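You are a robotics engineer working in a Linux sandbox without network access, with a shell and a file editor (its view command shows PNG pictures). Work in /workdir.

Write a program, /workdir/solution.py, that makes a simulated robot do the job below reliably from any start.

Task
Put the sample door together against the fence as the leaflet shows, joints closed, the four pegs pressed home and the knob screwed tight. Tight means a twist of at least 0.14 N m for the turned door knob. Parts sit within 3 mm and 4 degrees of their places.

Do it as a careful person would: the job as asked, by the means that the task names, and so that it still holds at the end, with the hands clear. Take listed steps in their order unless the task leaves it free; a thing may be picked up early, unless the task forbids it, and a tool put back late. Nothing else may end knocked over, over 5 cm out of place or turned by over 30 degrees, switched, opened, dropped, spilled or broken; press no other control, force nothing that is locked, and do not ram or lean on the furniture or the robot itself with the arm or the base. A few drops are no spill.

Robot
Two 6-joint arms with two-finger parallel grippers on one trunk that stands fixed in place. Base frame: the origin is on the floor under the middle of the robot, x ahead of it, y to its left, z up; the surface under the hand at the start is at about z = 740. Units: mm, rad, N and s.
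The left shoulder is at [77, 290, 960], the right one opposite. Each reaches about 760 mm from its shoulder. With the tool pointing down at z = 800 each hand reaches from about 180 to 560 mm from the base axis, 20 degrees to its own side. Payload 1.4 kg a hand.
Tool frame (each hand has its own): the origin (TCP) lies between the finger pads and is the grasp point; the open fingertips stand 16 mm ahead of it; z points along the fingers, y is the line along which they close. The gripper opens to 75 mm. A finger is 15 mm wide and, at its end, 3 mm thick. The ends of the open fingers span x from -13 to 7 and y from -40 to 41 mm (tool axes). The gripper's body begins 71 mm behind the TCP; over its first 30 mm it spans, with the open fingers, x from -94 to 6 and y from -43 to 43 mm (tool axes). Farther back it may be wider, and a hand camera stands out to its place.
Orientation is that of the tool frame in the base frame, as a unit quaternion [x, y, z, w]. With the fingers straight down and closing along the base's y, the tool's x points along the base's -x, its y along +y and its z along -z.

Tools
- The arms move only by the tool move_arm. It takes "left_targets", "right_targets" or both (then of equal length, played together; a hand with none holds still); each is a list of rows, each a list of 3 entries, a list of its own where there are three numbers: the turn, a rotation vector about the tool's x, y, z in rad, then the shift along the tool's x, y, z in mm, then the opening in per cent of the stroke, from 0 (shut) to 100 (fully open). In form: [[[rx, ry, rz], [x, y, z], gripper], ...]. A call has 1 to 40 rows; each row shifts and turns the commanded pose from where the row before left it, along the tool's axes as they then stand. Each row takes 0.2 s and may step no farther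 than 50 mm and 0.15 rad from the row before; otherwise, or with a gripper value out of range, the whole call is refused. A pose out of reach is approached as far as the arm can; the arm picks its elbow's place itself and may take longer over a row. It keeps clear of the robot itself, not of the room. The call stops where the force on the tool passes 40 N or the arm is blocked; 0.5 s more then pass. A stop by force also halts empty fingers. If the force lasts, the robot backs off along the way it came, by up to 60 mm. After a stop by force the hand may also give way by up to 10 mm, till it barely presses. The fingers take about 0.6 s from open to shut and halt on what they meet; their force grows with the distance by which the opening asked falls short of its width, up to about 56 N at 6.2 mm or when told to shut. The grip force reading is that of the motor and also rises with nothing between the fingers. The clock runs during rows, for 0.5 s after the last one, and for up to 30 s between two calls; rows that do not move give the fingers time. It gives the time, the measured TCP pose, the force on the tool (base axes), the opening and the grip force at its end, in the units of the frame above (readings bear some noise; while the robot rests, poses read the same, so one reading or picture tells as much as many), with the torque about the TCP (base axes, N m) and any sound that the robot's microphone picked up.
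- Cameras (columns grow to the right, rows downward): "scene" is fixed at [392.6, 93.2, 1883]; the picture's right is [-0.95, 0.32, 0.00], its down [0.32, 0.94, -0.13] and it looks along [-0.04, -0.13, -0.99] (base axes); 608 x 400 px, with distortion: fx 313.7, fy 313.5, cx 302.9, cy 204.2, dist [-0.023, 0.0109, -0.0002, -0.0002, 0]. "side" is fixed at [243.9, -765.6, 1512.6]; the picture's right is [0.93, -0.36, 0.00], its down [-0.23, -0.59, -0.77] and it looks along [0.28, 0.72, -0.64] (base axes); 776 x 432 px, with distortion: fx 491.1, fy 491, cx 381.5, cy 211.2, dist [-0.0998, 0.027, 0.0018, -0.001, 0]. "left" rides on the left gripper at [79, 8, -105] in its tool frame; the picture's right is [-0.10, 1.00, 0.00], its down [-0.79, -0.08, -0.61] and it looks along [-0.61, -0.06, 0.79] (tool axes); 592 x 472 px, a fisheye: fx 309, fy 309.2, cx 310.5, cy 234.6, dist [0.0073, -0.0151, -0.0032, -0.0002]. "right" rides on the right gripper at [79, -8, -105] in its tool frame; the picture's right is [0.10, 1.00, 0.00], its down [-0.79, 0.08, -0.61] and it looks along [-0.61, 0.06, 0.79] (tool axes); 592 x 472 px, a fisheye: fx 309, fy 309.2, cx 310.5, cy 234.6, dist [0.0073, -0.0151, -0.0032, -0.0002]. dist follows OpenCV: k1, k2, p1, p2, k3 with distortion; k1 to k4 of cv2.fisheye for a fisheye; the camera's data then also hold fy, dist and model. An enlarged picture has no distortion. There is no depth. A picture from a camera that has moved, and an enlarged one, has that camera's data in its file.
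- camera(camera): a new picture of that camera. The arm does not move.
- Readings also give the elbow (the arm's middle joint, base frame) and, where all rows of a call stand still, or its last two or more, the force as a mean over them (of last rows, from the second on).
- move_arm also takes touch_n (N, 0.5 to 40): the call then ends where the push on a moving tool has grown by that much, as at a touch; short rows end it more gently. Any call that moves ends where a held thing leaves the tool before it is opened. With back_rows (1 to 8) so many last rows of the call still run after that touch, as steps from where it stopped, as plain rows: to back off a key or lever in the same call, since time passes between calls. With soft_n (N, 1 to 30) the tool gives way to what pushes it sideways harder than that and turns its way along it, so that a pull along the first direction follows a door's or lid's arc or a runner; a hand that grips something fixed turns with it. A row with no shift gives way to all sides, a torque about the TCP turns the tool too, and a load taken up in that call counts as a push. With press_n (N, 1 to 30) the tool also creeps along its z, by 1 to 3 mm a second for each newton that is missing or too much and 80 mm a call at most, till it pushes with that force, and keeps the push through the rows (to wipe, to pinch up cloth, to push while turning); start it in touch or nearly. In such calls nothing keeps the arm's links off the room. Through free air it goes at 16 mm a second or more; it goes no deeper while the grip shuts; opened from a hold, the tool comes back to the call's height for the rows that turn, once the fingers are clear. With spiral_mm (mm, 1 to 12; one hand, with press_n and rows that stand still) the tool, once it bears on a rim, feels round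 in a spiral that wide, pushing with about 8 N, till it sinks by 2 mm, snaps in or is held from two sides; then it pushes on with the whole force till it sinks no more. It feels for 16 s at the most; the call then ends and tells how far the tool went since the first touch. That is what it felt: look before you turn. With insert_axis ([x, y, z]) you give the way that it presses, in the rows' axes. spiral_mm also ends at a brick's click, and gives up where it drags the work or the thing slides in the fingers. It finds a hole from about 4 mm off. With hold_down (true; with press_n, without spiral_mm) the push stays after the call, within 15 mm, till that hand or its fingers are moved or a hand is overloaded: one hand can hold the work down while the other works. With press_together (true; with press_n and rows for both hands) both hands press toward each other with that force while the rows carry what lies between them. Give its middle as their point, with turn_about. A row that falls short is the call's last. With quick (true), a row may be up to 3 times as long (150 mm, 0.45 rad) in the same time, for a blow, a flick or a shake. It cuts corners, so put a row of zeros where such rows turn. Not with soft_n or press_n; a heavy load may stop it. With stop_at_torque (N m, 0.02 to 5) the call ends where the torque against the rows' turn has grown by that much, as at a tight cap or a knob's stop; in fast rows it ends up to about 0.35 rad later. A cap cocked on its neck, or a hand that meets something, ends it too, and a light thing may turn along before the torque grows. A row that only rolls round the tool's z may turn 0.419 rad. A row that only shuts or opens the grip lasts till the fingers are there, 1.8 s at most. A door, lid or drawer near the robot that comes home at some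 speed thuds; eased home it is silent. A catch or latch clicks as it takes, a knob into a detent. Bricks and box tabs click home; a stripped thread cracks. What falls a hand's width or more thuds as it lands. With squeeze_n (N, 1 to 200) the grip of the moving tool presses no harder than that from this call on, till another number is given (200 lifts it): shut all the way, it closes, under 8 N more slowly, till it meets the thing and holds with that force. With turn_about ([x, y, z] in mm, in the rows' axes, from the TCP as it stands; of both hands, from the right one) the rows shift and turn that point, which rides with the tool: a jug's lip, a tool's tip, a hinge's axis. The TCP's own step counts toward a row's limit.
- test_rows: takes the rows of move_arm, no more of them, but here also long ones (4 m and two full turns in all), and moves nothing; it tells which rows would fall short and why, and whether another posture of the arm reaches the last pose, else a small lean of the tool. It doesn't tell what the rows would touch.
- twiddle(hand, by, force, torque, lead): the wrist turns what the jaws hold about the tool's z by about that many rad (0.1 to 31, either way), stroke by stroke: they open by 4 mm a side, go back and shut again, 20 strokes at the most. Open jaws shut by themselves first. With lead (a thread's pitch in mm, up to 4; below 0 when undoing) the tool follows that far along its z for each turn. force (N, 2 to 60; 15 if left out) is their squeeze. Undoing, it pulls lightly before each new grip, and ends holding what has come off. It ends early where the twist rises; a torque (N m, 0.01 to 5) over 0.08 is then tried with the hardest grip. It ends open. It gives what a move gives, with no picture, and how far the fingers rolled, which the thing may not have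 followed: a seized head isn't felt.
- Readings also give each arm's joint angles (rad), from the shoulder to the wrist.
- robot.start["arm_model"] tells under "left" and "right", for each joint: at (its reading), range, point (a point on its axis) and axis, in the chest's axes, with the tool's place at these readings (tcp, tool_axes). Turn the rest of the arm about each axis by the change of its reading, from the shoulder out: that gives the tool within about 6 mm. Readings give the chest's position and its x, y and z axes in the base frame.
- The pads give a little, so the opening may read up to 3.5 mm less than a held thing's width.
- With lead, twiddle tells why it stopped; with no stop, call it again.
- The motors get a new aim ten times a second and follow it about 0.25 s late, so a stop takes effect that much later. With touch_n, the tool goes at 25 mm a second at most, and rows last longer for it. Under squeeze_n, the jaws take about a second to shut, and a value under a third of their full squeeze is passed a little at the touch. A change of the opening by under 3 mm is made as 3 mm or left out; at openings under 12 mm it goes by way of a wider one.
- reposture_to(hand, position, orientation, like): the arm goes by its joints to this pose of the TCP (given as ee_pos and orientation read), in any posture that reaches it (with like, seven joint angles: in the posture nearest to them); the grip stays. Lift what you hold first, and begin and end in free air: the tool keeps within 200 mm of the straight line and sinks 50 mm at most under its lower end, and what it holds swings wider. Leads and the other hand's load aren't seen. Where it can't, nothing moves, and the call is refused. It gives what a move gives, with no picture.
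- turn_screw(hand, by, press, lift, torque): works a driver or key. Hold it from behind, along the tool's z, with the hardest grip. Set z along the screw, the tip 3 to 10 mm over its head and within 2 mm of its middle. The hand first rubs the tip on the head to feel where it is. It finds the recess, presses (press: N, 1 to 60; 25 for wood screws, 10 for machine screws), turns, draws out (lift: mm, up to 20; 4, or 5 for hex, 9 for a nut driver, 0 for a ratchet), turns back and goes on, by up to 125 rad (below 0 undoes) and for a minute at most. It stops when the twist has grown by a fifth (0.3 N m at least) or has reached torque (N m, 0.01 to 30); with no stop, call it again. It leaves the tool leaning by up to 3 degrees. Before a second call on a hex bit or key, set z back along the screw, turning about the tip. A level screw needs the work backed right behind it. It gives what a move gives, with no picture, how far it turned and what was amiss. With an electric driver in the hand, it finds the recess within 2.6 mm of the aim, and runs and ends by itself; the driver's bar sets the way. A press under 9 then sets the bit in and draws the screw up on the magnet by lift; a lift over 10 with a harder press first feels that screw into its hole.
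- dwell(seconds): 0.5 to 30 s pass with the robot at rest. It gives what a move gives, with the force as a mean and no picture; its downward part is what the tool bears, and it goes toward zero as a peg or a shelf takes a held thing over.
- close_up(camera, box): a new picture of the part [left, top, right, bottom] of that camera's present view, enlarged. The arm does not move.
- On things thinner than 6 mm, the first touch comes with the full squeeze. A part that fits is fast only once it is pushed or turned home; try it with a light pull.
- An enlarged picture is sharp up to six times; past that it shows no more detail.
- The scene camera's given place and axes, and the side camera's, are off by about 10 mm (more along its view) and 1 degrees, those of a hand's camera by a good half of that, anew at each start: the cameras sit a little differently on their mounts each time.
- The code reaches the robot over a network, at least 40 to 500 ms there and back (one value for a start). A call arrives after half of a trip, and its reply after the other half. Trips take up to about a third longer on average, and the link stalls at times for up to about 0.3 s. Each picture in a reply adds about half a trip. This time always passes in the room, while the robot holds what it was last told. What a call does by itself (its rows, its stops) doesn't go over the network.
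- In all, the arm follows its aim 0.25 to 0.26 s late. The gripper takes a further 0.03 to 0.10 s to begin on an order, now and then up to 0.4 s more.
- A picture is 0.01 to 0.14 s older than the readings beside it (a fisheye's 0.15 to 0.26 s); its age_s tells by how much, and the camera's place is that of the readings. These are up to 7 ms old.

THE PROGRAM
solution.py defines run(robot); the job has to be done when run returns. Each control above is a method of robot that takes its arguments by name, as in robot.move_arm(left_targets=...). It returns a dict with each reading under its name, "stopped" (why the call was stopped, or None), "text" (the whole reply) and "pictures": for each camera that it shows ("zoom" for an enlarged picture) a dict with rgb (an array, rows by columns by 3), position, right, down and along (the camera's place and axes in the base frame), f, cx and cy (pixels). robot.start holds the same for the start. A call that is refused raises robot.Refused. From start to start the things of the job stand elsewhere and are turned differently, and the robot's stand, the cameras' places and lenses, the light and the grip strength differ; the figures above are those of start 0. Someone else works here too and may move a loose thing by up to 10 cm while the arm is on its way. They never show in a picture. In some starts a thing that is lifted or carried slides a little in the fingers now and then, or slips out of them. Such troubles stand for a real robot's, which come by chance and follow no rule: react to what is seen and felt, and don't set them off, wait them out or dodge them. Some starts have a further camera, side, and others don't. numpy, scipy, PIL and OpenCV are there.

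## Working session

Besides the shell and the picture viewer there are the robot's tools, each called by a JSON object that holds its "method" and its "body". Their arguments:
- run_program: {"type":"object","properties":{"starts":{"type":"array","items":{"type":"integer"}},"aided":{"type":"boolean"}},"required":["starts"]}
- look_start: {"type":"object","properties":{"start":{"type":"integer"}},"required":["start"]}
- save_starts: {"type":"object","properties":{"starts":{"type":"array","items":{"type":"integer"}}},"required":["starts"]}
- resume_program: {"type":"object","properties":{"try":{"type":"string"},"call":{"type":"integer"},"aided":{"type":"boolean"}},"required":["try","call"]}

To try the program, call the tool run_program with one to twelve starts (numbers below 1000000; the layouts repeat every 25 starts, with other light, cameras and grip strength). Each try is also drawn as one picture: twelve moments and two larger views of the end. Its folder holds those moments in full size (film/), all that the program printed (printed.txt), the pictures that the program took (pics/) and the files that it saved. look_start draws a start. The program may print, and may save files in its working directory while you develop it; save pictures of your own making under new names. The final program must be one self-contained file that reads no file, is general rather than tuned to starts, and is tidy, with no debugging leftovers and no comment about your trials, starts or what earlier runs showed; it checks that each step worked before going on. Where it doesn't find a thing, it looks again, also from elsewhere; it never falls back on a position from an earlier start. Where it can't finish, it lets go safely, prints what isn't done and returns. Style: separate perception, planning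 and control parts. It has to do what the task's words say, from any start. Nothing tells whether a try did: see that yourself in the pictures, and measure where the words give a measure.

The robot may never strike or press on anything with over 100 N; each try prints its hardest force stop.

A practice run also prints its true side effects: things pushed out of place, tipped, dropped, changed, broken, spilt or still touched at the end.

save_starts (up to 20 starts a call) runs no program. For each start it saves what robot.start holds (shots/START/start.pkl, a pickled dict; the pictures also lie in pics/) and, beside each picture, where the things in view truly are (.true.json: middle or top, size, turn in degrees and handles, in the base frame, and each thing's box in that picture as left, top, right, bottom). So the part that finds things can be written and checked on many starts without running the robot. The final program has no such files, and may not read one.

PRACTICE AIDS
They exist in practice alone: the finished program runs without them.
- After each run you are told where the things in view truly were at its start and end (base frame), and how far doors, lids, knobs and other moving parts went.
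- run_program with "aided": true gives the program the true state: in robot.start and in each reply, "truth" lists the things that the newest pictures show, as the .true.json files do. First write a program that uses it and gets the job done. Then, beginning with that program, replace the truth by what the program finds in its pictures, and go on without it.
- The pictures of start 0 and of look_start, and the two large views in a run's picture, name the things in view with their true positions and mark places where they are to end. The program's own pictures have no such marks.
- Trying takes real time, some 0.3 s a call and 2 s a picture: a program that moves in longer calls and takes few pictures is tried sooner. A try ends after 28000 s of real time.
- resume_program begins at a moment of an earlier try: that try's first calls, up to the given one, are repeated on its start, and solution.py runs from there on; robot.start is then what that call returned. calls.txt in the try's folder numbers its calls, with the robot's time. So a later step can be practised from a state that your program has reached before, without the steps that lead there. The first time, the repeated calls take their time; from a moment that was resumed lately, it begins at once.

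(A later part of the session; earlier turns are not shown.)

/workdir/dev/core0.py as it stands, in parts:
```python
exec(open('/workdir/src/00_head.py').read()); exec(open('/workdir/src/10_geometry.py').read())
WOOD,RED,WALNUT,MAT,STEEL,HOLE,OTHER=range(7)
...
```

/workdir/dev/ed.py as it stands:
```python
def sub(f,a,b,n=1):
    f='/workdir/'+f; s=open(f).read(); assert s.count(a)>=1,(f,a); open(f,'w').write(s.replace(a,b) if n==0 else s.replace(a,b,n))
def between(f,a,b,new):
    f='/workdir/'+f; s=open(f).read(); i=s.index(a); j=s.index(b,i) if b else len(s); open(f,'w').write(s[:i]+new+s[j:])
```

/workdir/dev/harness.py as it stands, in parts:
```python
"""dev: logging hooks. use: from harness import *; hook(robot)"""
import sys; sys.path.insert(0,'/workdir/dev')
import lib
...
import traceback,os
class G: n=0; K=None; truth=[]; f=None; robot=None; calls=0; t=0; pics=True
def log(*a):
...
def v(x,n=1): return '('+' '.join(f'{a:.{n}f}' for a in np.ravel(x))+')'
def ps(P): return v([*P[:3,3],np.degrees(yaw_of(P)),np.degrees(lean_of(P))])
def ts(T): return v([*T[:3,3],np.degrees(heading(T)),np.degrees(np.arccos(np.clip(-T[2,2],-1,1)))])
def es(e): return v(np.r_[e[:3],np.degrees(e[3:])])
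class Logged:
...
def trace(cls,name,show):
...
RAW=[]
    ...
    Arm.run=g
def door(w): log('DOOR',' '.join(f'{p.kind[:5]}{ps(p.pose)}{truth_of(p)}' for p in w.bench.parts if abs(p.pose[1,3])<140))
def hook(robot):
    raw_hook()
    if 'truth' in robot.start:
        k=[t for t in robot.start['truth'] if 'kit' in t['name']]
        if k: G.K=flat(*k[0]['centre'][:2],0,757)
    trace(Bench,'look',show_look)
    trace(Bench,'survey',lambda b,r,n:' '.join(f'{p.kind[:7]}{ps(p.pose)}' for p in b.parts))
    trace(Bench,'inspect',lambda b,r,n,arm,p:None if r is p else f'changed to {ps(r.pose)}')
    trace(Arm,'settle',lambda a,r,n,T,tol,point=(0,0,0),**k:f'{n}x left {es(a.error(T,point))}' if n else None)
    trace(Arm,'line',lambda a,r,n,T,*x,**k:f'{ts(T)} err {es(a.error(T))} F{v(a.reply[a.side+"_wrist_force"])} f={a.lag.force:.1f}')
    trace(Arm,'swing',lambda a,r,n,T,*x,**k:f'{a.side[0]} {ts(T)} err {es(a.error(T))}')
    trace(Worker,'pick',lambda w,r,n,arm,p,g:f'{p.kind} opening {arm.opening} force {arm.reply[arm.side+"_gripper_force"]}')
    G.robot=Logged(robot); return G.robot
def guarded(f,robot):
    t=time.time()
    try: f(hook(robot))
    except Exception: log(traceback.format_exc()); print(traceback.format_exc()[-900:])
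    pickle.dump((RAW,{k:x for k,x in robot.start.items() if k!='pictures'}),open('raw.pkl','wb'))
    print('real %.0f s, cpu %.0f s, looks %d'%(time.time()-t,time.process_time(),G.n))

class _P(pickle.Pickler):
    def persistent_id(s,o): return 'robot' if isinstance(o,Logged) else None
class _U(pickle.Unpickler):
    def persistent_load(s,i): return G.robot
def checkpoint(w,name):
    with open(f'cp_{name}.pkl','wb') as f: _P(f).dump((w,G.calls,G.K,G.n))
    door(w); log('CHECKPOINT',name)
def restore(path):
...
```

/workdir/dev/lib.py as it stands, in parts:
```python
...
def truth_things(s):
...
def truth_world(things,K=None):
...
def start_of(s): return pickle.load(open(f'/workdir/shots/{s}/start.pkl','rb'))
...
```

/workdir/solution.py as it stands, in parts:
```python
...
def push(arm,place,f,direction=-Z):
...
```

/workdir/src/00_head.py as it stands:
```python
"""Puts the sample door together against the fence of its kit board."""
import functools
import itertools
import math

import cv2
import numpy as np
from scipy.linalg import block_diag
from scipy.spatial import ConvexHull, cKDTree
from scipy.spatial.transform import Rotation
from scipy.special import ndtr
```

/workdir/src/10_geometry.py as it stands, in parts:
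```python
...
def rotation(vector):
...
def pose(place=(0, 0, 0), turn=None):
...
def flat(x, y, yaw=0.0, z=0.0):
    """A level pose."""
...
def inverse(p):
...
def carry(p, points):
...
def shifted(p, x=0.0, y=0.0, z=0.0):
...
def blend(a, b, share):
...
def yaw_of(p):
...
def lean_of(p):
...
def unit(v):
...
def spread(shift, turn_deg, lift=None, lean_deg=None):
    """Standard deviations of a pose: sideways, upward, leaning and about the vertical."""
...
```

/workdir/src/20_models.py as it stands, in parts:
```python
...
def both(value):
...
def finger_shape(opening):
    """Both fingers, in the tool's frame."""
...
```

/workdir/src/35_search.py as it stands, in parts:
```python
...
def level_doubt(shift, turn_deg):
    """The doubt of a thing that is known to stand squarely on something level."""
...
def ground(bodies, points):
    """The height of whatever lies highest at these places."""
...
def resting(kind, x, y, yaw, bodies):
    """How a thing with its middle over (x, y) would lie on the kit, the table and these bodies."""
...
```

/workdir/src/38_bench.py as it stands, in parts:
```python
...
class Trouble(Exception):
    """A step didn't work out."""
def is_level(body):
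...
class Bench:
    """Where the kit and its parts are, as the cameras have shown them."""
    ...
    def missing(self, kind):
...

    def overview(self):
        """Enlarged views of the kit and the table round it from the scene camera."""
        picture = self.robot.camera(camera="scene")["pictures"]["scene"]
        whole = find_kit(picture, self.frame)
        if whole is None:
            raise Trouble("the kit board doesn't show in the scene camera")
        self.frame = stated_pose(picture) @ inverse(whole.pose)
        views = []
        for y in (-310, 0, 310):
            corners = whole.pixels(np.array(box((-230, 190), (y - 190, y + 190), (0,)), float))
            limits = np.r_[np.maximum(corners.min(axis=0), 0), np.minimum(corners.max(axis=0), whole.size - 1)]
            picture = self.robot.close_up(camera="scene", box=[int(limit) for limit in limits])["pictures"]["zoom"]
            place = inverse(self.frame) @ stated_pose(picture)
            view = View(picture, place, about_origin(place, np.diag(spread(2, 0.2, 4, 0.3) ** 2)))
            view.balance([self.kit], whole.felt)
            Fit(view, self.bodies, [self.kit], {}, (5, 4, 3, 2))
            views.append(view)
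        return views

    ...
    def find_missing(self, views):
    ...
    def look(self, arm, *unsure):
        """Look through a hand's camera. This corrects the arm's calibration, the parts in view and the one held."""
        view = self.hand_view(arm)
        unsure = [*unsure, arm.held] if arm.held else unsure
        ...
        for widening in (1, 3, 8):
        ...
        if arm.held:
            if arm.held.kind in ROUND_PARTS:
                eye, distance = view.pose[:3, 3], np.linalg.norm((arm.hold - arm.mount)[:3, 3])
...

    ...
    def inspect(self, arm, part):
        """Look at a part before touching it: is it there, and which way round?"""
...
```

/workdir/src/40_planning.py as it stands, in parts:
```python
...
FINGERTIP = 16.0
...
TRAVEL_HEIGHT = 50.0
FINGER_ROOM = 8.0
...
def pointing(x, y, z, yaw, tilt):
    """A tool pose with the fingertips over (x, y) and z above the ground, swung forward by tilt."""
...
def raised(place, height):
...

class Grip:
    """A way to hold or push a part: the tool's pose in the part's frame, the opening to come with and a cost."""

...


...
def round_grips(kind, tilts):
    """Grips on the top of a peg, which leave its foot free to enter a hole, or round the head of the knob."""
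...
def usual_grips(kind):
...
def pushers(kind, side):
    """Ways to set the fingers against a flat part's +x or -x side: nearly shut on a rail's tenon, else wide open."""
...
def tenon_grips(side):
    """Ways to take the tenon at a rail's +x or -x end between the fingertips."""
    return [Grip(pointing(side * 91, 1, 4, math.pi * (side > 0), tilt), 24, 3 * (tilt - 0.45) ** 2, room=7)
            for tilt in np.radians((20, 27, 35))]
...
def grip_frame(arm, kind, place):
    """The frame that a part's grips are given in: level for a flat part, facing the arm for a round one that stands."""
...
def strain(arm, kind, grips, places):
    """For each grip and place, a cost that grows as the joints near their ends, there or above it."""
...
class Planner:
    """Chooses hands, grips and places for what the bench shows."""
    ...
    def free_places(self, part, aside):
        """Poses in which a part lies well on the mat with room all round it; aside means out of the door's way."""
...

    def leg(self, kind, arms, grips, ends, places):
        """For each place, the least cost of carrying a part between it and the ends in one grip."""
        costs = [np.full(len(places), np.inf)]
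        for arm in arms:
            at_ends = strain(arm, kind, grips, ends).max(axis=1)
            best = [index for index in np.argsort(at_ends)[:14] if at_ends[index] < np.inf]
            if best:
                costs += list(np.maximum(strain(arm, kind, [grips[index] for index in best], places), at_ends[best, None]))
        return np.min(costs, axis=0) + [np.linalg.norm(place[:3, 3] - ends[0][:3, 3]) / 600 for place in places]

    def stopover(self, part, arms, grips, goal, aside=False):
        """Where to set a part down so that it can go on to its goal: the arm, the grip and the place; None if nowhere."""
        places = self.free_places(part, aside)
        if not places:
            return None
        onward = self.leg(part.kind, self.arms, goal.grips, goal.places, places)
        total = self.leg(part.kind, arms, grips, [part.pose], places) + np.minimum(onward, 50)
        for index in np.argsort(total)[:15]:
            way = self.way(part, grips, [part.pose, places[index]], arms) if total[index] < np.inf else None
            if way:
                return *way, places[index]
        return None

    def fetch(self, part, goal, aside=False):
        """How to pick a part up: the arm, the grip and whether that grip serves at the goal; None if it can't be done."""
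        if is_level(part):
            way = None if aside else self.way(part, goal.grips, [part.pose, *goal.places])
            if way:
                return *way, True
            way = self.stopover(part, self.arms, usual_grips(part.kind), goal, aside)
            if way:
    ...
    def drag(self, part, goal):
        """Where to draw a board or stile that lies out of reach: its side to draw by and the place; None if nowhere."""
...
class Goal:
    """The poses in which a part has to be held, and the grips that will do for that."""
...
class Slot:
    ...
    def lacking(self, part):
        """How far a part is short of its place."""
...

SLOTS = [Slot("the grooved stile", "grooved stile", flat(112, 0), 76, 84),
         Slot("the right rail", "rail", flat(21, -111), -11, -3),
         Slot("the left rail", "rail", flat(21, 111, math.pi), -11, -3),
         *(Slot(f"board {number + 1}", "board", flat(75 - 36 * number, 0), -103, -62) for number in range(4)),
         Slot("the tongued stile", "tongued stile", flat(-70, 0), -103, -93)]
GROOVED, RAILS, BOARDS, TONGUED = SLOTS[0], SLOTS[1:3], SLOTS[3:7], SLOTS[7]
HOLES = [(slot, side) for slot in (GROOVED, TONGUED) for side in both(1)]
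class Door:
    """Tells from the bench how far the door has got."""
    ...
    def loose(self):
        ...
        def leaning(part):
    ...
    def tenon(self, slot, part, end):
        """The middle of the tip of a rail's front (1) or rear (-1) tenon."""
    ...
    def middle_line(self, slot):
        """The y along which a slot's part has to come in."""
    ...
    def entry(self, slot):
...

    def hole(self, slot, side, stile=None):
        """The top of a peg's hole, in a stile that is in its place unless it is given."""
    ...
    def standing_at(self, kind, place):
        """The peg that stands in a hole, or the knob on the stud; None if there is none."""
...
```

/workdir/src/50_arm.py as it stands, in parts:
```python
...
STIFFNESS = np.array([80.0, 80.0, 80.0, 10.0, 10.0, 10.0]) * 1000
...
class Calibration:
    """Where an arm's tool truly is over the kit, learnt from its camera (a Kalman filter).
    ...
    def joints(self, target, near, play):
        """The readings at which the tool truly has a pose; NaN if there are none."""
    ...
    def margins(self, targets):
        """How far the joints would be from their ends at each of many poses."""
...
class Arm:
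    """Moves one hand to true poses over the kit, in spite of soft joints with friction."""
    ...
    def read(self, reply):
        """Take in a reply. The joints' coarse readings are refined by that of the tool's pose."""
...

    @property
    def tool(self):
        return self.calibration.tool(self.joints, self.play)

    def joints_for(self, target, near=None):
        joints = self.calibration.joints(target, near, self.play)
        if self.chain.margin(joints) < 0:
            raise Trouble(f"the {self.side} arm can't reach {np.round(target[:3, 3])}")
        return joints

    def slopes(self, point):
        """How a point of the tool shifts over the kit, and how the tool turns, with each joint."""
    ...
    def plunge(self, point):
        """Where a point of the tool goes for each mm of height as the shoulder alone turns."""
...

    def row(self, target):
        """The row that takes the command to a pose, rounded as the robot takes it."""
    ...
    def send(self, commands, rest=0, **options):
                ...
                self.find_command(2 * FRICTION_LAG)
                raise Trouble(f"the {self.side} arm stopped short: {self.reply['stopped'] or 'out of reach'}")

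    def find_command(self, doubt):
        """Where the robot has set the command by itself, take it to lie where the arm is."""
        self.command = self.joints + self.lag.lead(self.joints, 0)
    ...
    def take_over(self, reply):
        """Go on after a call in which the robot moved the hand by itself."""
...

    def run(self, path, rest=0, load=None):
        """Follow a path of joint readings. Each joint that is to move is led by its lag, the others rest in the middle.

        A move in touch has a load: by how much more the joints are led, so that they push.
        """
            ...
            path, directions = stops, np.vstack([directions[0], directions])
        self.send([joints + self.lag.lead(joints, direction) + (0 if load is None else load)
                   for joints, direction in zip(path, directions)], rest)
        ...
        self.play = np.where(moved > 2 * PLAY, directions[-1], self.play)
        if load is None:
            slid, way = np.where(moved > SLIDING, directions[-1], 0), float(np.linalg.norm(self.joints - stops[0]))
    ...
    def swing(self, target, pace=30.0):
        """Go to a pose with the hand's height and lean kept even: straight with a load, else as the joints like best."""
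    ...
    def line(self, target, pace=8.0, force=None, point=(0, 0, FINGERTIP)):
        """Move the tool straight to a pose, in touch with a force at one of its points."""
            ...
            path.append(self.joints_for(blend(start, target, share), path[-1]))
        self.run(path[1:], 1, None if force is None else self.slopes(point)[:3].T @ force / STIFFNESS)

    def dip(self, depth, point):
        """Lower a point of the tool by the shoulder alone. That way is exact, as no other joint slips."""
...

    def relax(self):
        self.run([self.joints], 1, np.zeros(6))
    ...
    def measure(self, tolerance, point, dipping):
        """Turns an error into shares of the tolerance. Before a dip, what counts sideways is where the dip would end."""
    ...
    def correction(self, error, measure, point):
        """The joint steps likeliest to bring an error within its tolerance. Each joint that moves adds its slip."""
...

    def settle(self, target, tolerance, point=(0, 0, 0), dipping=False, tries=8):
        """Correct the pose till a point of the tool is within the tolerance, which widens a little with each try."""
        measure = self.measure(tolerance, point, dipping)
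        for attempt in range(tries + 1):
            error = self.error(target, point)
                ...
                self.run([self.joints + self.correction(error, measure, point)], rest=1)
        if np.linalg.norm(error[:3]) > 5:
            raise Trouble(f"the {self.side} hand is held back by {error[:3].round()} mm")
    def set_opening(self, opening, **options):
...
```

```bash
cd /workdir; cat > /tmp/e.py <<'E'
import sys; sys.path.insert(0,'/workdir/dev')
from ed import *
f='src/40_planning.py'
between(f,'    def leg(self','    def fetch(','''    def leg(self, kind, arms, grips, ends, places):
        """For each place, the least cost of carrying a part between it and the ends in one grip."""
        costs = [np.full(len(places), np.inf)]
        for arm in arms:
            at_ends = strain(arm, kind, grips, ends).max(axis=1) if ends else np.zeros(len(grips))
            best = [index for index in np.argsort(at_ends)[:12] if at_ends[index] < np.inf]
            if best:
                costs += list(np.maximum(strain(arm, kind, [grips[index] for index in best], places), at_ends[best, None]))
        return np.min(costs, axis=0)

    def stopover(self, part, goal, aside, holder=None):
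        """Where to set a part down so that it can go on to its goal: the arm, the grip and the place; None if nowhere."""
        if holder:
            arms, grips, starts = [holder], [Grip(inverse(holder.hold), holder.opening, 0)], []
        else:
            arms, grips, starts = self.arms, usual_grips(part.kind), [part.pose]
        places = self.free_places(part, aside)
        if not places:
            return None
        total = self.leg(part.kind, arms, grips, starts, places)
        total += np.minimum(self.leg(part.kind, self.arms, goal.grips, goal.places, places), 50)
        total += [sum(np.linalg.norm(gap(place, end)[:3]) for end in (part.pose, *goal.places[:1])) / 600 for place in places]
        for index in np.argsort(total)[:15]:
            way = self.way(part, grips, [*starts, places[index]], arms) if total[index] < np.inf else None
            if way:
                return *way, places[index]
        return None

''')
sub(f,"way = self.stopover(part, self.arms, usual_grips(part.kind), goal, aside)","way = self.stopover(part, goal, aside)")
sub(f,"24, 3 * (tilt - 0.45) ** 2, room=7)","24, 3 * (tilt - 0.45) ** 2, room=13)")
sub(f,'''class Grip:''','''def clamped(kind, hold):
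    """How a part lies in the hand once the pads have shut on it: square to them and midway between."""
    if kind in FLAT_PARTS:
        axis = hold[:3, np.abs(hold[1, :2]).argmax()]
        turn = rotation(np.cross(axis * np.sign(axis[1]), (0, 1, 0)))
    else:
        turn = rotation(np.cross(hold[:3, 2], unit(hold[:3, 2] * (1, 0, 1))))
    middle = SHAPES[kind].middle
    return pose(carry(hold, middle) * (1, 0, 1), turn @ hold[:3, :3]) @ pose(-middle)


class Grip:''')
open('/workdir/'+f,'a').write('''

class Seeker:
    """Where a hole or the stud may truly lie, relative to where it is seen."""

    CAPTURE = 0.85

    def __init__(self):
        self.spots = np.array(list(itertools.product(np.arange(-3, 3.1, 0.25), repeat=2)))
        self.chances = np.exp(-0.5 * np.square(self.spots / 0.8).sum(axis=1))

    def caught(self, offsets, blur):
        return ndtr((self.CAPTURE - np.linalg.norm(self.spots - offsets[..., None, :], axis=-1)) / blur)

    def best(self):
        return self.spots[np.argmax(self.caught(self.spots, 0.5) @ self.chances)]

    def missed(self, offset):
        self.chances *= 1 - 0.9 * self.caught(offset, 0.25)
''')
sub('src/38_bench.py',"if arm.held.kind in ROUND_PARTS:","if arm.held.kind in ROUND_PARTS and arm.held.doubt[2] > 1:")
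sub('src/38_bench.py','''    def overview(self):''','''    def unsettle(self):
        """After a push, any part of the door may have moved a little."""
        for part in self.parts:
            if abs(part.middle[1]) < 140:
                part.doubt = np.maximum(part.doubt, level_doubt(1.2, 1))

    def overview(self):''')
f='src/50_arm.py'
sub(f,'''                raise Trouble(f"the {self.side} arm stopped short: {self.reply['stopped'] or 'out of reach'}")
''','''                raise Trouble(f"the {self.side} arm stopped short: {self.reply['stopped'] or 'out of reach'}")
            if self.held and self.is_shut:
                raise Trouble(f"the {self.held.kind} has slipped out of the {self.side} hand")
''')
sub(f,'''    def joints_for(self''','''    @property
    def is_shut(self):
        return self.opening < 3

    @property
    def load(self):
        """The pose of what the hand holds."""
        return self.tool @ self.hold

    def joints_for(self''')
sub(f,'''    def relax(self):''','''    def roll(self, angle, force):
        """Turn the hand about its own axis by the last joint alone, as far as that goes, while it pushes."""
        way = np.sign(self.chain.axes[5] @ self.chain.tool[:3, 2])
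        end = np.clip(self.joints[5] + way * angle, self.chain.low[5] + 0.15, self.chain.high[5] - 0.15)
        path = [np.r_[self.joints[:5], joint] for joint in np.linspace(self.joints[5], end, int(abs(angle) / 0.12) + 2)[1:]]
        self.run(path, 1, self.leaning(force, (0, 0, 0)))

    def relax(self):''')
sub(f,"None if force is None else self.slopes(point)[:3].T @ force / STIFFNESS)","None if force is None else self.leaning(force, point))")
sub(f,'''    def row(self, target):''','''    def leaning(self, force, point):
        """By how much the joints have to be led so that a point of the tool pushes with a force."""
        return self.slopes(point)[:3].T @ force / STIFFNESS

    def row(self, target):''')
sub(f,'''    def settle(self, target''','''    def is_at(self, target, tolerance, point=(0, 0, 0), dipping=False):
        return np.abs(self.measure(tolerance, point, dipping) @ self.error(target, point)).max() <= 1

    def settle(self, target''')
between(f,'        measure = self.measure(tolerance, point, dipping)\n        for attempt','        if np.linalg.norm(error[:3]) > 5','''        for attempt in range(tries):
            if self.is_at(target, tolerance * (1 + 0.08 * attempt), point, dipping):
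                return
            step = self.correction(self.error(target, point), self.measure(tolerance, point, dipping), point)
            self.run([self.joints + step], rest=1)
        error = self.error(target, point)
''')
sub(f,"def run(self, path, rest=0, load=None):","def run(self, path, rest=0, push=None):")
sub(f,"A move in touch has a load: by how much more the joints are led, so that they push.","A move in touch has a push: by how much more the joints are led.")
sub(f,"(0 if load is None else load)","(0 if push is None else push)")
sub(f,"if load is None:","if push is None:")
E
python3 /tmp/e.py
cat > src/60_skills.py <<'E'

# ----------------------------------------------------------------------------
# Control: handling the parts
# ----------------------------------------------------------------------------

PARKED = np.array([-1.05, 0.0, 1.8, 1.3, math.pi / 2, 0.0])
LOOKOUTS = ((-40, 90, 130, 0, 0.3), (-90, 130, 100, -1.2, 0.2), (-20, 250, 90, 0, 0.3), (-20, 380, 150, 0, 0.4),
            (-140, 380, 130, 0, 0), (-140, 200, 130, 0, 0), (-140, 20, 130, 0, 0))
COARSE = spread(1.5, 1.2, 1.3, 1.5)
NO_FORCE = np.zeros(3)
TIP = (0, 0, FINGERTIP)
HOVER = 3.5
TIGHT = 0.2
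PITCH = 0.8


class Worker:
    """Picks, places and pushes parts with one hand at a time, while the other keeps out of the way."""

    def __init__(self, robot):
        self.robot = robot
        self.bench = Bench(robot)
        self.arms = [Arm(robot, side) for side in ("left", "right")]
        self.planner = Planner(self.arms, self.bench)
        self.busy = set(self.arms)
        for arm in self.arms:
            arm.calibration = Calibration(arm.chain, self.bench.frame)

    def lift_needed(self, arm, tool):
        """How far a tool pose has to rise till the fingers, and what they hold, clear everything on the kit."""
        points = [carry(tool, finger_shape(0).corners)]
        if arm.held:
            points.append(carry(tool @ arm.hold, arm.held.shape.corners))
        tops = [carry(part.pose, part.shape.corners)[:, 2].max() + 14 for part in self.bench.parts]
        return max([TRAVEL_HEIGHT] + tops) - np.vstack(points)[:, 2].min()

    def rise(self, arm):
        height = self.lift_needed(arm, arm.tool)
        if height > 5:
            high = raised(arm.tool, height)
            if arm.calibration.margins(np.array([arm.tool, high])).min() > 0.01:
                arm.line(high, pace=10)
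            else:
                arm.dip(-height, TIP)

    def park(self, arm):
        if arm in self.busy:
            self.rise(arm)
            arm.swing(arm.calibration.tool(PARKED, arm.play), pace=40)
            self.busy.remove(arm)

    def survey(self):
        for arm in self.arms:
            self.park(arm)
        self.bench.survey()

    def look_out(self, arm, x, y, z, yaw, tilt):
        """Look at the arm's own side of the kit from high up. Gives the view."""
        side = 1 if arm.side == "left" else -1
        arm.swing(pointing(x, side * y, z, side * yaw, tilt))
        return self.bench.look(arm)[0]

    def employ(self, arm):
        """Get a hand ready to move over the kit. The first time, it gets its bearings."""
        for other in self.arms:
            if other is not arm:
                self.park(other)
        self.busy.add(arm)
        if arm.mount is None:
            arm.calibration = Calibration(arm.chain, self.bench.frame)
            for lookout in LOOKOUTS[:3]:
                self.look_out(arm, *lookout)
        self.rise(arm)

    def scout(self, kind):
        """Look for a missing part with the hands' cameras."""
        for arm, lookout in itertools.product(self.arms, LOOKOUTS):
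            if self.bench.missing(kind):
                self.employ(arm)
                with contextlib.suppress(Trouble):
                    self.bench.find_missing([self.look_out(arm, *lookout)])

    def travel(self, arm, tool):
        """Go over a tool pose. A load that juts out toward the leaflet is drawn back first."""
        self.employ(arm)
        jutting = carry(arm.load, arm.held.shape.corners)[:, 0].max() - KIT_HALF[0] if arm.held else 0
        if jutting > 10:
            arm.line(shifted(arm.tool, x=-jutting), pace=20)
        arm.swing(raised(tool, max(self.lift_needed(arm, tool), 15)))

    def reach_for(self, arm, part, tool):
        """Go over a tool pose, given in a part's frame, and look. Tells if the part lies as was thought."""
        planned = grip_frame(arm, part.kind, part.pose)
        self.travel(arm, planned @ tool)
        self.bench.inspect(arm, part)
        return np.all(np.abs(gap(planned, grip_frame(arm, part.kind, part.pose))) < spread(5, 5))

    def pick(self, arm, part, grip):
        """Shut the fingers on a part under the hand, and see how they hold it."""
        arm.set_opening(grip.opening)
        arm.line(raised(grip_frame(arm, part.kind, part.pose) @ grip.tool, part.shape.high[2] - 14 if part.kind == "peg" else 22))
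        if self.bench.look(arm, part)[1].shares[part] < 0.25:
            raise Trouble(f"the {part.kind} has gone from under the hand")
        frame = grip_frame(arm, part.kind, part.pose)
        if grip.opening - grip.width < 12:
            arm.settle(raised(frame @ grip.tool, 20), spread(1, 1, 2, 1.5), TIP)
        arm.line(frame @ grip.tool, pace=5)
        arm.settle(frame @ grip.tool, COARSE if part.kind in FLAT_PARTS else spread(0.9, 3, 1, 1.2))
        if part.kind in ROUND_PARTS:
            part.pose = frame
        arm.set_opening(0)
        if not grip.width - 7 < arm.opening < grip.width + 3:
            raise Trouble(f"the fingers missed the {part.kind}")
        self.bench.parts.remove(part)
        arm.held, arm.hold = part, clamped(part.kind, inverse(arm.tool) @ part.pose)
        part.doubt = spread(1.2, 1, 0.2, 0.6) if is_level(part) else spread(3, 6)
        self.bench.look(arm)
        part.doubt = np.maximum(part.doubt, spread(1.5, 1.5))

    def take(self, part, goal, aside=False):
        """Pick a part up in a grip that serves at its goal, and give the arm; or only put it aside.

        On the way it may be drawn nearer, or set down for a new grip.
        """
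        for _ in range(10):
            plan = self.planner.fetch(part, goal, aside)
            if plan is None:
                self.draw_near(part, goal)
                continue
            arm, grip, final = plan
            if self.reach_for(arm, part, grip.tool):
                self.pick(arm, part, grip)
                if final:
                    return arm
                self.set_down(arm, goal, aside)
                if aside:
                    return None
        raise Trouble(f"the {part.kind} doesn't stay where it is seen")

    def draw_near(self, part, goal):
        plan = self.planner.drag(part, goal) if part.kind in ("board", "tongued stile") else None
        if plan is None:
            raise Trouble(f"no hand can take the {part.kind}")
        self.shove(part, lambda: plan[1], plan[0])

    def set_down(self, arm, goal, aside=False):
        """Put the held part on a free piece of the mat."""
        self.rise(arm)
        self.bench.look(arm)
        plan = self.planner.stopover(arm.held, goal, aside, arm)
        if plan is None:
            raise Trouble(f"there is no free place for the {arm.held.kind}")
        self.put(arm, lambda: plan[2], spread(3, 3, 1.5, 1.5))

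    def holding_at(self, arm, place):
        """The tool's pose that has the held part at a place."""
        return grip_frame(arm, arm.held.kind, place) @ inverse(arm.hold)

    def carry_to(self, arm, aim):
        """Carry the held part to over its aim, and look from there."""
        self.travel(arm, self.holding_at(arm, aim()))
        self.bench.look(arm)
        if arm.held.kind in FLAT_PARTS:
            above = self.holding_at(arm, raised(aim(), THICKNESS + 6))
            arm.line(above)
            arm.settle(above, 2 * COARSE)
        arm.line(self.holding_at(arm, raised(aim(), HOVER + 2)), pace=6)

    def line_up(self, arm, aim, tolerance, point=(0, 0, 0)):
        """Hold a point of the part just so over its aim that a dip will end there."""
        for _ in range(3):
            self.bench.look(arm)
            lever = carry(arm.hold, point)
            target = shifted(self.holding_at(arm, aim()), *(HOVER * arm.plunge(lever)))
            if arm.is_at(target, 1.3 * tolerance, lever, dipping=True):
                return
            arm.settle(target, tolerance, lever, dipping=True)

    def put(self, arm, aim, tolerance, point=(0, 0, 0)):
        """Set the held part down on the mat. The aim is a function, as every look may correct it."""
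        self.carry_to(arm, aim)
        self.line_up(arm, aim, tolerance, point)
        for _ in range(3):
            if arm.load[2, 3] > 0.6:
                arm.dip(arm.load[2, 3] + 0.6, arm.hold[:3, 3])
        self.let_go(arm, 0.0)

    def let_go(self, arm, height):
        """Open the fingers on a part that stands at a height, or at its own if that is None, and see where it is."""
        part, place = arm.held, arm.load
        arm.held = None
        self.bench.parts.append(part)
        part.pose = flat(*place[:2, 3], yaw_of(place), place[2, 3] if height is None else height)
        part.doubt = spread(0.3, 0.01, 2, 0.03) if height is None else level_doubt(1.5, 1)
        arm.set_opening(arm.opening + 2 + 2 * FINGER_ROOM)
        self.rise(arm)
        self.bench.look(arm, part)

    def shove(self, part, aim, side, force=0.0):
        """Slide a flat part over the mat to its aim, with the fingers against its +x or -x side."""
        back = flat(6 * side, 0)
        way = self.planner.way(part, pushers(part.kind, side), [part.pose @ back, aim()])
        if way is None:
            raise Trouble(f"no hand can push the {part.kind}")
        arm, grip = way
        if not self.reach_for(arm, part, back @ grip.tool):
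            return
        arm.set_opening(grip.opening)
        start, place = part.pose @ back, aim()
        arm.line(start @ grip.tool, pace=6)
        arm.settle(start @ grip.tool, spread(1.2, 1, 1.3, 1.5), TIP)
        tool = shifted(grip.tool, y=-arm.error(start @ grip.tool, TIP)[:3] @ start[:3, 1])
        direction = -side * place[:3, 0]
        length = np.linalg.norm(gap(start, place)[:3])
        for way in [*np.arange(16, length - 4, 20), length]:
            target = blend(start, place, way / length) @ tool
            arm.line(target, 5, NO_FORCE)
            short = arm.error(target, TIP)[:3] @ direction
            if short > 7:
                break
        if force:
            arm.line(shifted(target, *(direction * (1 - short))), 5, force * direction)
        reached = arm.tool @ inverse(tool)
        part.pose, part.doubt = flat(*reached[:2, 3], yaw_of(reached)), level_doubt(2.5, 2)
        self.bench.unsettle()
        arm.line(raised(part.pose @ back @ tool, 4), force=NO_FORCE)
        self.rise(arm)
        self.bench.look(arm, part)

    def steer(self, rail, side, place):
        """Swing a rail's free end sideways to where a pose has it, by shutting the fingers round its tenon."""
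        way = self.planner.way(rail, tenon_grips(side), [place])
        if way is None:
            raise Trouble("no hand can reach the rail's tenon")
        arm, grip = way
        self.travel(arm, place @ grip.tool)
        arm.set_opening(grip.opening)
        arm.line(place @ grip.tool, pace=6)
        self.bench.look(arm)
        arm.settle(place @ grip.tool, np.r_[2, 0.5, spread(0, 1.5, 1.5, 2)[2:]], TIP)
        arm.set_opening(grip.width + 0.5)
        arm.set_opening(grip.opening)
        self.bench.unsettle()
        self.rise(arm)
        self.bench.look(arm, rail)

    def seek(self, arm, aim):
        """Lower the held peg till it drops into its hole, or the knob till it drops over the stud."""
        self.carry_to(arm, aim)
        seeker = Seeker()
        for _ in range(12):
            self.line_up(arm, lambda: shifted(aim(), *seeker.best()), spread(0.4, 5, 1.2, 1.3))
            for _ in range(2):
                if gap(aim(), arm.load)[2] > -2.5:
                    arm.dip(gap(aim(), arm.load)[2] + 4, arm.hold[:3, 3])
            eye = self.bench.look(arm)[0].pose[:3, 3]
            foot, rim = arm.held.pose[:3, 3], aim()[:3, 3]
            if foot[2] < rim[2] - 2.2:
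                return
            touching = eye + (foot - eye) * (eye[2] - rim[2]) / (eye[2] - foot[2])
            arm.hold = inverse(arm.tool) @ shifted(arm.load, *(touching - foot))
            seeker.missed((touching - rim)[:2])
            arm.dip(-HOVER, arm.hold[:3, 3])
        raise Trouble(f"the {arm.held.kind} doesn't find its seat")

    def press(self, arm, hole):
        """Press the held peg down its hole, harder as long as it doesn't go on."""
        force = 0.0
        while force < 17:
            height = arm.load[2, 3]
            target = self.holding_at(arm, pose((*hole[:2, 3], max(height - 4, -1))))
            arm.line(target, 2, force * np.array([0.1, 0, -1]), arm.hold[:3, 3])
            if arm.load[2, 3] > height - 1.5:
                force += 4
                self.bench.look(arm)
        arm.relax()

    def start_thread(self, arm):
        """Turn the knob on the stud with a push, so that its thread takes."""
        arm.line(arm.tool, force=np.array([0, 0, -4]))
        arm.roll(1.7, np.array([0, 0, -8]))
        arm.relax()

    def tighten(self, arm, knob, grip):
        """Screw the knob on with the wrist, stroke by stroke. Gives the robot's reply."""
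        target = grip_frame(arm, knob.kind, knob.pose) @ grip.tool
        self.travel(arm, target)
        arm.set_opening(grip.opening)
        arm.line(target, pace=5)
        self.bench.look(arm, knob)
        arm.settle(grip_frame(arm, knob.kind, knob.pose) @ grip.tool, spread(0.5, 5, 1.2, 1))
        reply = self.robot.twiddle(hand=arm.side, by=31, force=20, torque=TIGHT, lead=PITCH)
        arm.take_over(reply)
        arm.set_opening(grip.opening)
        knob.doubt = spread(1, 0.01, 3, 0.03)
        self.bench.unsettle()
        self.rise(arm)
        self.bench.look(arm, knob)
        return reply

    def recover(self):
        """After trouble, get both hands empty and clear of the parts."""
        self.bench.stale = True
        for arm in self.busy:
            if arm.held and arm.is_shut:
                arm.held = None
            if arm.held:
                self.unload(arm)
            else:
                arm.relax()
                arm.set_opening(arm.opening + 10)
            self.rise(arm)

    def unload(self, arm):
        """Let go of a part safely: where it is if it stands on something, else on a free piece of the mat."""
        arm.relax()
        part = arm.held
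        part.pose = arm.load
        clear = part.bottom - float(ground(self.bench.bodies, part.middle))
        if clear > 2:
            try:
                return self.set_down(arm, Goal([], usual_grips(part.kind)), aside=True)
            except Trouble:
                if not arm.held or arm.is_shut:
                    raise
            part.pose = arm.load
            arm.dip(part.bottom - float(ground(self.bench.bodies, part.middle)), arm.hold[:3, 3])
        return self.let_go(arm, None)
E
cat > src/70_job.py <<'E'

# ----------------------------------------------------------------------------
# The job
# ----------------------------------------------------------------------------

TRIES = 8
PEG_HOME = 3.5


class Job:
    """Does whatever the bench shows to be next in the leaflet's order, till nothing is left."""

    def __init__(self, robot):
        self.worker = Worker(robot)
        self.bench = self.worker.bench
        self.door = Door(self.bench)
        self.tries = collections.Counter()
        self.pushes = collections.Counter()
        self.closed_at = None

    def next_step(self):
        """What isn't done yet, and the method with its arguments that does it; None when the door is finished."""
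        filled, strays = self.door.filled(), self.door.strays()
        empty = next((slot for slot in SLOTS if slot not in filled), None)
        short = [slot for slot, part in filled.items() if self.is_short(slot, part)]
        usable = empty and not short and [part.kind for part in strays] == [empty.kind]
        if strays and (short or empty) and not usable:
            return f"clearing the {strays[0].kind} out of the way", self.clear, strays[0]
        if short:
            last = list(filled)[-1]
            slot = next((slot for slot in short if slot in RAILS and last is not TONGUED), last)
            return f"pushing {slot.name} home", self.push_home, slot, filled[slot]
        if empty:
            crooked = self.crooked_rail(empty, filled)
            if crooked:
                return f"squaring the rails for {empty.name}", self.square, crooked, filled
            return f"laying {empty.name}", self.lay, empty
        for number, (slot, side) in enumerate(HOLES, 1):
            hole = functools.partial(self.door.hole, slot, side, filled[slot])
            if self.door.standing_at("peg", hole()) not in self.bench.fastened:
                return f"pressing peg {number} home", self.fit_peg, hole
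        stud = functools.partial(self.door.stud, filled[TONGUED])
        if self.door.standing_at("knob", stud()) not in self.bench.fastened:
            return "screwing the knob tight", self.fit_knob, stud
        return None

    def is_short(self, slot, part):
        """Whether a part has yet to be pushed home. The door is closed by a firm push, and again if it has given since."""
        if slot is TONGUED and (self.closed_at is None or part.pose[0, 3] < self.closed_at - 0.9):
            return True
        return slot.lacking(part) > 2.5

    def crooked_rail(self, slot, filled):
        """The rail whose rear tenon has to be set right before a slot's part can come in; None if both will do."""
        if slot not in (*BOARDS, TONGUED):
            return None
        outward = [(self.door.tenon(rail, filled[rail], -1)[1] - filled[GROOVED].pose[1, 3]) * side - HOLE_Y
                   for rail, side in zip(RAILS, both(1))]
        narrowest, widest, skew = (-1.2, 1.2, 2.5) if slot is TONGUED else (-2.5, 6, 3.5)
        if narrowest < sum(outward) < widest and abs(outward[1] - outward[0]) / 2 < skew:
            return None
        return RAILS[np.argmax(np.abs(outward))]

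    def choose(self, kind, goal):
        """The loose part of a kind to take next: one that is in the way, else the nearest that a hand can take."""
        if not any(part.kind == kind for part in self.door.loose()):
            self.worker.survey()
            self.worker.scout(kind)
        strays = self.door.strays()
        parts = sorted((part for part in self.door.loose() if part.kind == kind),
                       key=lambda part: (part not in strays, not is_level(part), round(part.middle[0] / 20), -abs(part.middle[1])))
        if not parts:
            raise Trouble(f"no loose {kind} is to be seen")
        return next((part for part in parts[:-1] if self.worker.planner.fetch(part, goal)), None) or parts[-1 if len(parts) == 1 else 0]

    def clear(self, part):
        self.worker.take(part, Goal([], usual_grips(part.kind)), aside=True)

    def lay(self, slot, part=None):
        """Set a part down at the entry of its slot. One that has got stuck on its way in is drawn back first."""
        arm = self.worker.take(part or self.choose(slot.kind, slot.goal), slot.goal)
        inside = arm.load[0, 3] - slot.entry[0, 3]
        if part and inside > 2:
            arm.line(shifted(arm.tool, x=-inside, z=0.5), 4, NO_FORCE)
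            self.bench.unsettle()
        self.pushes[slot] = 0
        tolerance = spread(1.5, 1.5, 1.2, 1) if slot in BOARDS else np.r_[1.5, 0.6, spread(0, 0.7, 1.2, 1)[2:]]
        point = (-slot.rear * 99, 1, 0) if slot in RAILS else (0, 0, 0)
        self.worker.put(arm, lambda: self.door.entry(slot), tolerance, point)

    def push_home(self, slot, part):
        if self.pushes[slot] >= 2 and slot.lacking(part) > 2.5:
            return self.lay(slot, part)
        force = 8.0 if slot is TONGUED or self.pushes[slot] else 3.0
        self.pushes[slot] += 1
        self.worker.shove(part, lambda: self.door.home(slot, part), slot.rear, force)
        if slot.lacking(part) <= 2.5:
            self.pushes[slot] = 0
            if slot is TONGUED:
                self.closed_at = part.pose[0, 3]
        return None

    def square(self, slot, filled):
        rail = filled[slot]
        place = shifted(slot.place, x=-slot.lacking(rail), y=filled[GROOVED].pose[1, 3])
        self.worker.steer(rail, slot.rear, place)

    def fit_peg(self, hole):
        goal = Goal([hole(), raised(hole(), PEG_FOOT - THICKNESS)], usual_grips("peg"))
        standing = self.door.standing_at("peg", hole())
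        peg = standing or self.choose("peg", goal)
        arm = self.worker.take(peg, goal)
        if not standing:
            self.worker.seek(arm, hole)
        self.worker.press(arm, hole())
        self.bench.unsettle()
        self.worker.let_go(arm, None)
        if self.door.standing_at("peg", hole()) is not peg or peg.pose[2, 3] > PEG_HOME:
            raise Trouble("the peg isn't home")
        self.bench.fastened.append(peg)

    def fit_knob(self, stud):
        goal = Goal([raised(stud(), -8)], round_grips("knob", (0,)))
        knob = self.door.standing_at("knob", stud())
        if knob is None:
            knob = self.choose("knob", goal)
            arm = self.worker.take(knob, goal)
            self.worker.seek(arm, stud)
            self.worker.start_thread(arm)
            self.bench.unsettle()
            self.worker.let_go(arm, None)
        way = self.worker.planner.way(knob, goal.grips, [knob.pose])
        if way is None:
            raise Trouble("no hand can turn the knob")
        reply = self.worker.tighten(way[0], knob, way[1])
        print(reply["text"])
        if knob.pose[2, 3] < THICKNESS + 1:
            self.bench.fastened.append(knob)

    def advance(self):
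        """Do the next step. Tells if there was none left."""
        if self.bench.stale:
            self.worker.survey()
        step = self.next_step()
        if step is None:
            return True
        self.task, method, *arguments = step
        self.tries[self.task] += 1
        method(*arguments)
        return False

    def run(self):
        self.task = "finding the parts"
        for _ in range(120):
            try:
                if self.advance():
                    self.worker.survey()
                    if self.next_step() is None:
                        print("The door is finished.")
                        return
            except Trouble as trouble:
                print(f"While {self.task}: {trouble}.")
                self.tries["trouble"] += 0.4
                with contextlib.suppress(Trouble):
                    self.worker.recover()
            if max(self.tries.values(), default=0) > TRIES:
                break
        print(f"Not done: {self.task} and the steps after it.")
        with contextlib.suppress(Trouble):
            self.worker.recover()
            for arm in self.worker.arms:
                self.worker.park(arm)


def run(robot):
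    Job(robot).run()
E
cat > /tmp/e.py <<'E'
import sys; sys.path.insert(0,'/workdir/dev')
from ed import *
sub('src/00_head.py',"import functools","import collections\nimport contextlib\nimport functools")
sub('src/40_planning.py','''    def hole(self, slot''','''    def home(self, slot, part):
        """Where to push a part: to its place, but along its own line as long as it is short of the mouth."""
        stile = self.filled().get(GROOVED)
        if slot is TONGUED:
            return shifted(slot.place, y=self.middle_line(slot) if part.pose[0, 3] < slot.mouth else part.pose[1, 3])
        return slot.place if slot is GROOVED or stile is None else shifted(slot.place, y=stile.pose[1, 3])

    def hole(self, slot''')
f='dev/harness.py'
between(f,'RAW=[]','def door(w)','RAW=[]\n')
between(f,'def hook(robot)','def guarded','''def hook(robot):
    if 'truth' in robot.start:
        k=[t for t in robot.start['truth'] if 'kit' in t['name']]
        if k: G.K=flat(*k[0]['centre'][:2],0,757)
    trace(Bench,'look',show_look)
    trace(Bench,'survey',lambda b,r,n:' '.join(f'{p.kind[:7]}{ps(p.pose)}' for p in b.parts))
    trace(Bench,'inspect',lambda b,r,n,arm,p:f'{p.kind} {ps(p.pose)}')
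    trace(Arm,'settle',lambda a,r,n,T,tol,point=(0,0,0),**k:f'{n}x left {es(a.error(T,point))}' if n else None)
    trace(Arm,'line',lambda a,r,n,T,*x,**k:f'{ts(T)} err {es(a.error(T))} F{v(a.reply[a.side+"_wrist_force"])}'+(f' load {ps(a.load)}' if a.held else '')+(f' f{v(x[1],0)}' if len(x)>1 and np.any(x[1]) else ''))
    trace(Arm,'dip',lambda a,r,n,d,p:f'{d:.1f} -> {ps(a.load) if a.held else ts(a.tool)}')
    trace(Arm,'roll',lambda a,r,n,d,p:f'{d:.1f} -> {ps(a.load) if a.held else ts(a.tool)}')
    trace(Arm,'swing',lambda a,r,n,T,*x,**k:f'{a.side[0]} {ts(T)} err {es(a.error(T))}')
    trace(Worker,'pick',lambda w,r,n,arm,p,g:f'{p.kind} opening {arm.opening} force {arm.reply[arm.side+"_gripper_force"]}')
    trace(Planner,'fetch',lambda w,r,n,p,*a:f'{p.kind} '+(f'{r[0].side} grip {ts(r[1].tool)} open {r[1].opening:.0f} final {r[2]}' if r else 'None'))
    trace(Seeker,'missed',lambda s,r,n,o:f'{v(o,2)} next {v(s.best(),2)}')
    adv=Job.advance
    def advance(j):
        if not j.bench.stale:
            G.step=getattr(G,'step',0)+1; st=j.next_step(); checkpoint(j,f'{G.calls}'); log('=====',st and st[0],f't={G.t:.0f} real={time.time()-G.t0:.0f}')
            if G.stop and G.stop(j,st): raise KeyError('stop')
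        return adv(j)
    Job.advance=advance; G.t0=time.time()
    G.robot=Logged(robot); return G.robot
''')
sub(f,"pics=True","pics=True; stop=None")
sub(f,"    pickle.dump((RAW,{k:x for k,x in robot.start.items() if k!='pictures'}),open('raw.pkl','wb'))\n","")
sub(f,"door(w); log('CHECKPOINT',name)","door(w)")
E
python3 /tmp/e.py
cat > build.py <<'E'
import glob,sys
out=''.join(open(f).read() for f in sorted(glob.glob('/workdir/src/*.py')))
open(sys.argv[1] if len(sys.argv)>1 else '/workdir/solution.py','w').write(out)
E
cat > /tmp/a.py <<'E'
import sys; sys.path.insert(0,'/workdir/dev')
from harness import *
class R: pass
def sh(p): return 'None' if p is None else f'{p[0].side[0]}{np.degrees(np.arccos(-p[1].tool[2,2])):.0f}'+('' if p[1].opening-p[1].width>15 else f'r{(p[1].opening-p[1].width)/2:.0f}')
for s in map(int,sys.argv[1:]) if len(sys.argv)>1 else range(25):
    r=R(); r.start=start_of(s); j=Job(r); w=j.worker; K,B=truth_world(truth_things(s)); out=''
    for a in w.arms: a.calibration=Calibration(a.chain,K)
    for b in B[1:]:
        b.doubt=level_doubt(1,1)
        if lean_of(b.pose)>.03:
            o=resting(b.kind,*b.middle[:2],yaw_of(b.pose),B[:1]); b.pose,b.doubt=o.pose,spread(4,3,4,9)
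        if b.kind=='grooved stile': b.pose=flat(112,0)
    w.bench.parts=B[1:]; t=time.time()
    def fetch(p,goal,aside=False):
        global out
        for _ in range(4):
            pl=w.planner.fetch(p,goal,aside)
            if pl is None:
                d=w.planner.drag(p,goal) if p.kind in('board','tongued stile') else None
                if d is None: out+='[FAIL]'; return
                out+='D'+sh(w.planner.way(p,pushers(p.kind,d[0]),[p.pose@flat(6*d[0],0),d[1]]))+'>'; p.pose=d[1]; continue
            out+=sh(pl)
            if pl[2]: return
            a=pl[0]; a.hold=clamped(p.kind,inverse(grip_frame(a,p.kind,p.pose)@pl[1].tool)@(p.pose if p.kind in FLAT_PARTS else grip_frame(a,p.kind,p.pose))); a.opening=pl[1].width
            so=w.planner.stopover(p,goal,aside,a)
            if so is None: out+='[NOSTOP]'; return
            p.pose,p.doubt=so[2],level_doubt(1,1); out+='S'+v([*p.pose[:2,3],yaw_of(p.pose)*57.3],0)
            if aside: return
        out+='[LOOP]'
    for _ in range(30):
        st=j.next_step()
        if st is None: break
        name,m,*a=st; out+=' '
        if m==j.clear: out+='C:'; fetch(a[0],Goal([],usual_grips(a[0].kind)),True)
        elif m==j.lay:
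            p=j.choose(a[0].kind,a[0].goal); out+=p.kind[0].upper()+':'; fetch(p,a[0].goal); p.pose,p.doubt=a[0].entry,level_doubt(1,1)
        elif m==j.push_home:
            sl,p=a; out+='p'+sh(w.planner.way(p,pushers(p.kind,sl.rear),[p.pose@flat(6*sl.rear,0),sl.place]))[:4]; p.pose=sl.place
            if sl is TONGUED: j.closed_at=-70
            if sl is BOARDS[3]: out+=' sq'+''.join(sh(w.planner.way(j.door.filled()[q],tenon_grips(q.rear),[q.place]))[:3] for q in RAILS)
        elif m==j.fit_peg:
            h=a[0](); g=Goal([h,raised(h,-16)],usual_grips('peg')); p=j.choose('peg',g); out+='P:'; fetch(p,g); p.pose=raised(h,-16); w.bench.fastened.append(p)
        elif m==j.fit_knob:
            h=a[0](); g=Goal([raised(h,-8)],round_grips('knob',(0,))); p=j.choose('knob',g); out+='K:'; fetch(p,g); p.pose=raised(h,-11); w.bench.fastened.append(p)
        else: out+=name; break
    print(s,v(K[:2,3],0),out.replace('r0',''),'%.0fs'%(time.time()-t),flush=True)
E
timeout 550 python3 /tmp/a.py 0 1 3 8 12 15
```

```text
0 (460 20)  R:r10 pl35r R:r20S(-60 30 90)l10 pl28r B:l0 pl32r B:l0 pl32r B:l0 pr32r B:l0 pr32r sqr27l27 T:r10 pr32r P:r28 P:r10S(-60 -150 0)l28 P:r20 P:r28 K: 6s
1 (460 20)  R:r10 pl35r R:r10S(-120 -30 90)l10 pl28r B:l0 pl32r B:l0 pl32r B:l0 pr32r B:l0S(-120 210 0)l10 pr32r sqr27l27 T:r10 pr32r P:r28 P:r10S(-60 -150 0)l28 P:r20 P:r28 K: 8s
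3 (510 20)  R:r20 pr28r R:r20S(-100 30 90)l10 pl28r B:l0 pl40r B:l0 pl32r B:l0 pl32r B:Dl40>l0 pl32r sqr27l27 T:r10 pl32r P:r35 P:r20S(-60 -150 0)l35 P:r28 P:r35 K: 7s
8 (510 -80)  C:r19[NOSTOP] C:r19[NOSTOP] C:r19[NOSTOP] C:r19[NOSTOP] C:r19[NOSTOP] C:r19[NOSTOP] C:r19[NOSTOP] C:r19[NOSTOP] C:r19[NOSTOP] C:r19[NOSTOP] C:r19[NOSTOP] C:r19[NOSTOP] C:r19[NOSTOP] C:r19[NOSTOP] C:r19[NOSTOP] C:r19[NOSTOP] C:r19[NOSTOP] C:r19[NOSTOP] C:r19[NOSTOP] C:r19[NOSTOP] C:r19[NOSTOP] C:r19[NOSTOP] C:r19[NOSTOP] C:r19[NOSTOP] C:r19[NOSTOP] C:r19[NOSTOP] C:r19[NOSTOP] C:r19[NOSTOP] C:r19[NOSTOP] C:r19[NOSTOP] 25s
12 (510 70)  R:r20 pr28r R:r20S(-120 -60 90)l10 pl28r B:l40S(-40 -30 -90)r20 pl32r B:l0 pl32r B:l0 pl32r B:Dl40>l0 pl32r sqr27l27 T:r18S(-120 -120 0)l10 pl32r P:r35 P:r20S(-20 -150 0)l28 P:r20 P:r35 K:r10S(-120 -60 0)l0 13s
15 (510 20)  C:l0r4S(-120 270 180) R:r20 pr28r R:r20S(-100 30 90)l10 pl28r B:l10 pl40r B:l10 pl32r B:l0 pl32r B:Dl40>l0 pl32r sqr27l27 T:r10 pl32r P:r35 P:r20S(-60 -150 0)l35 P:r28 P:r35 K: 8s
```

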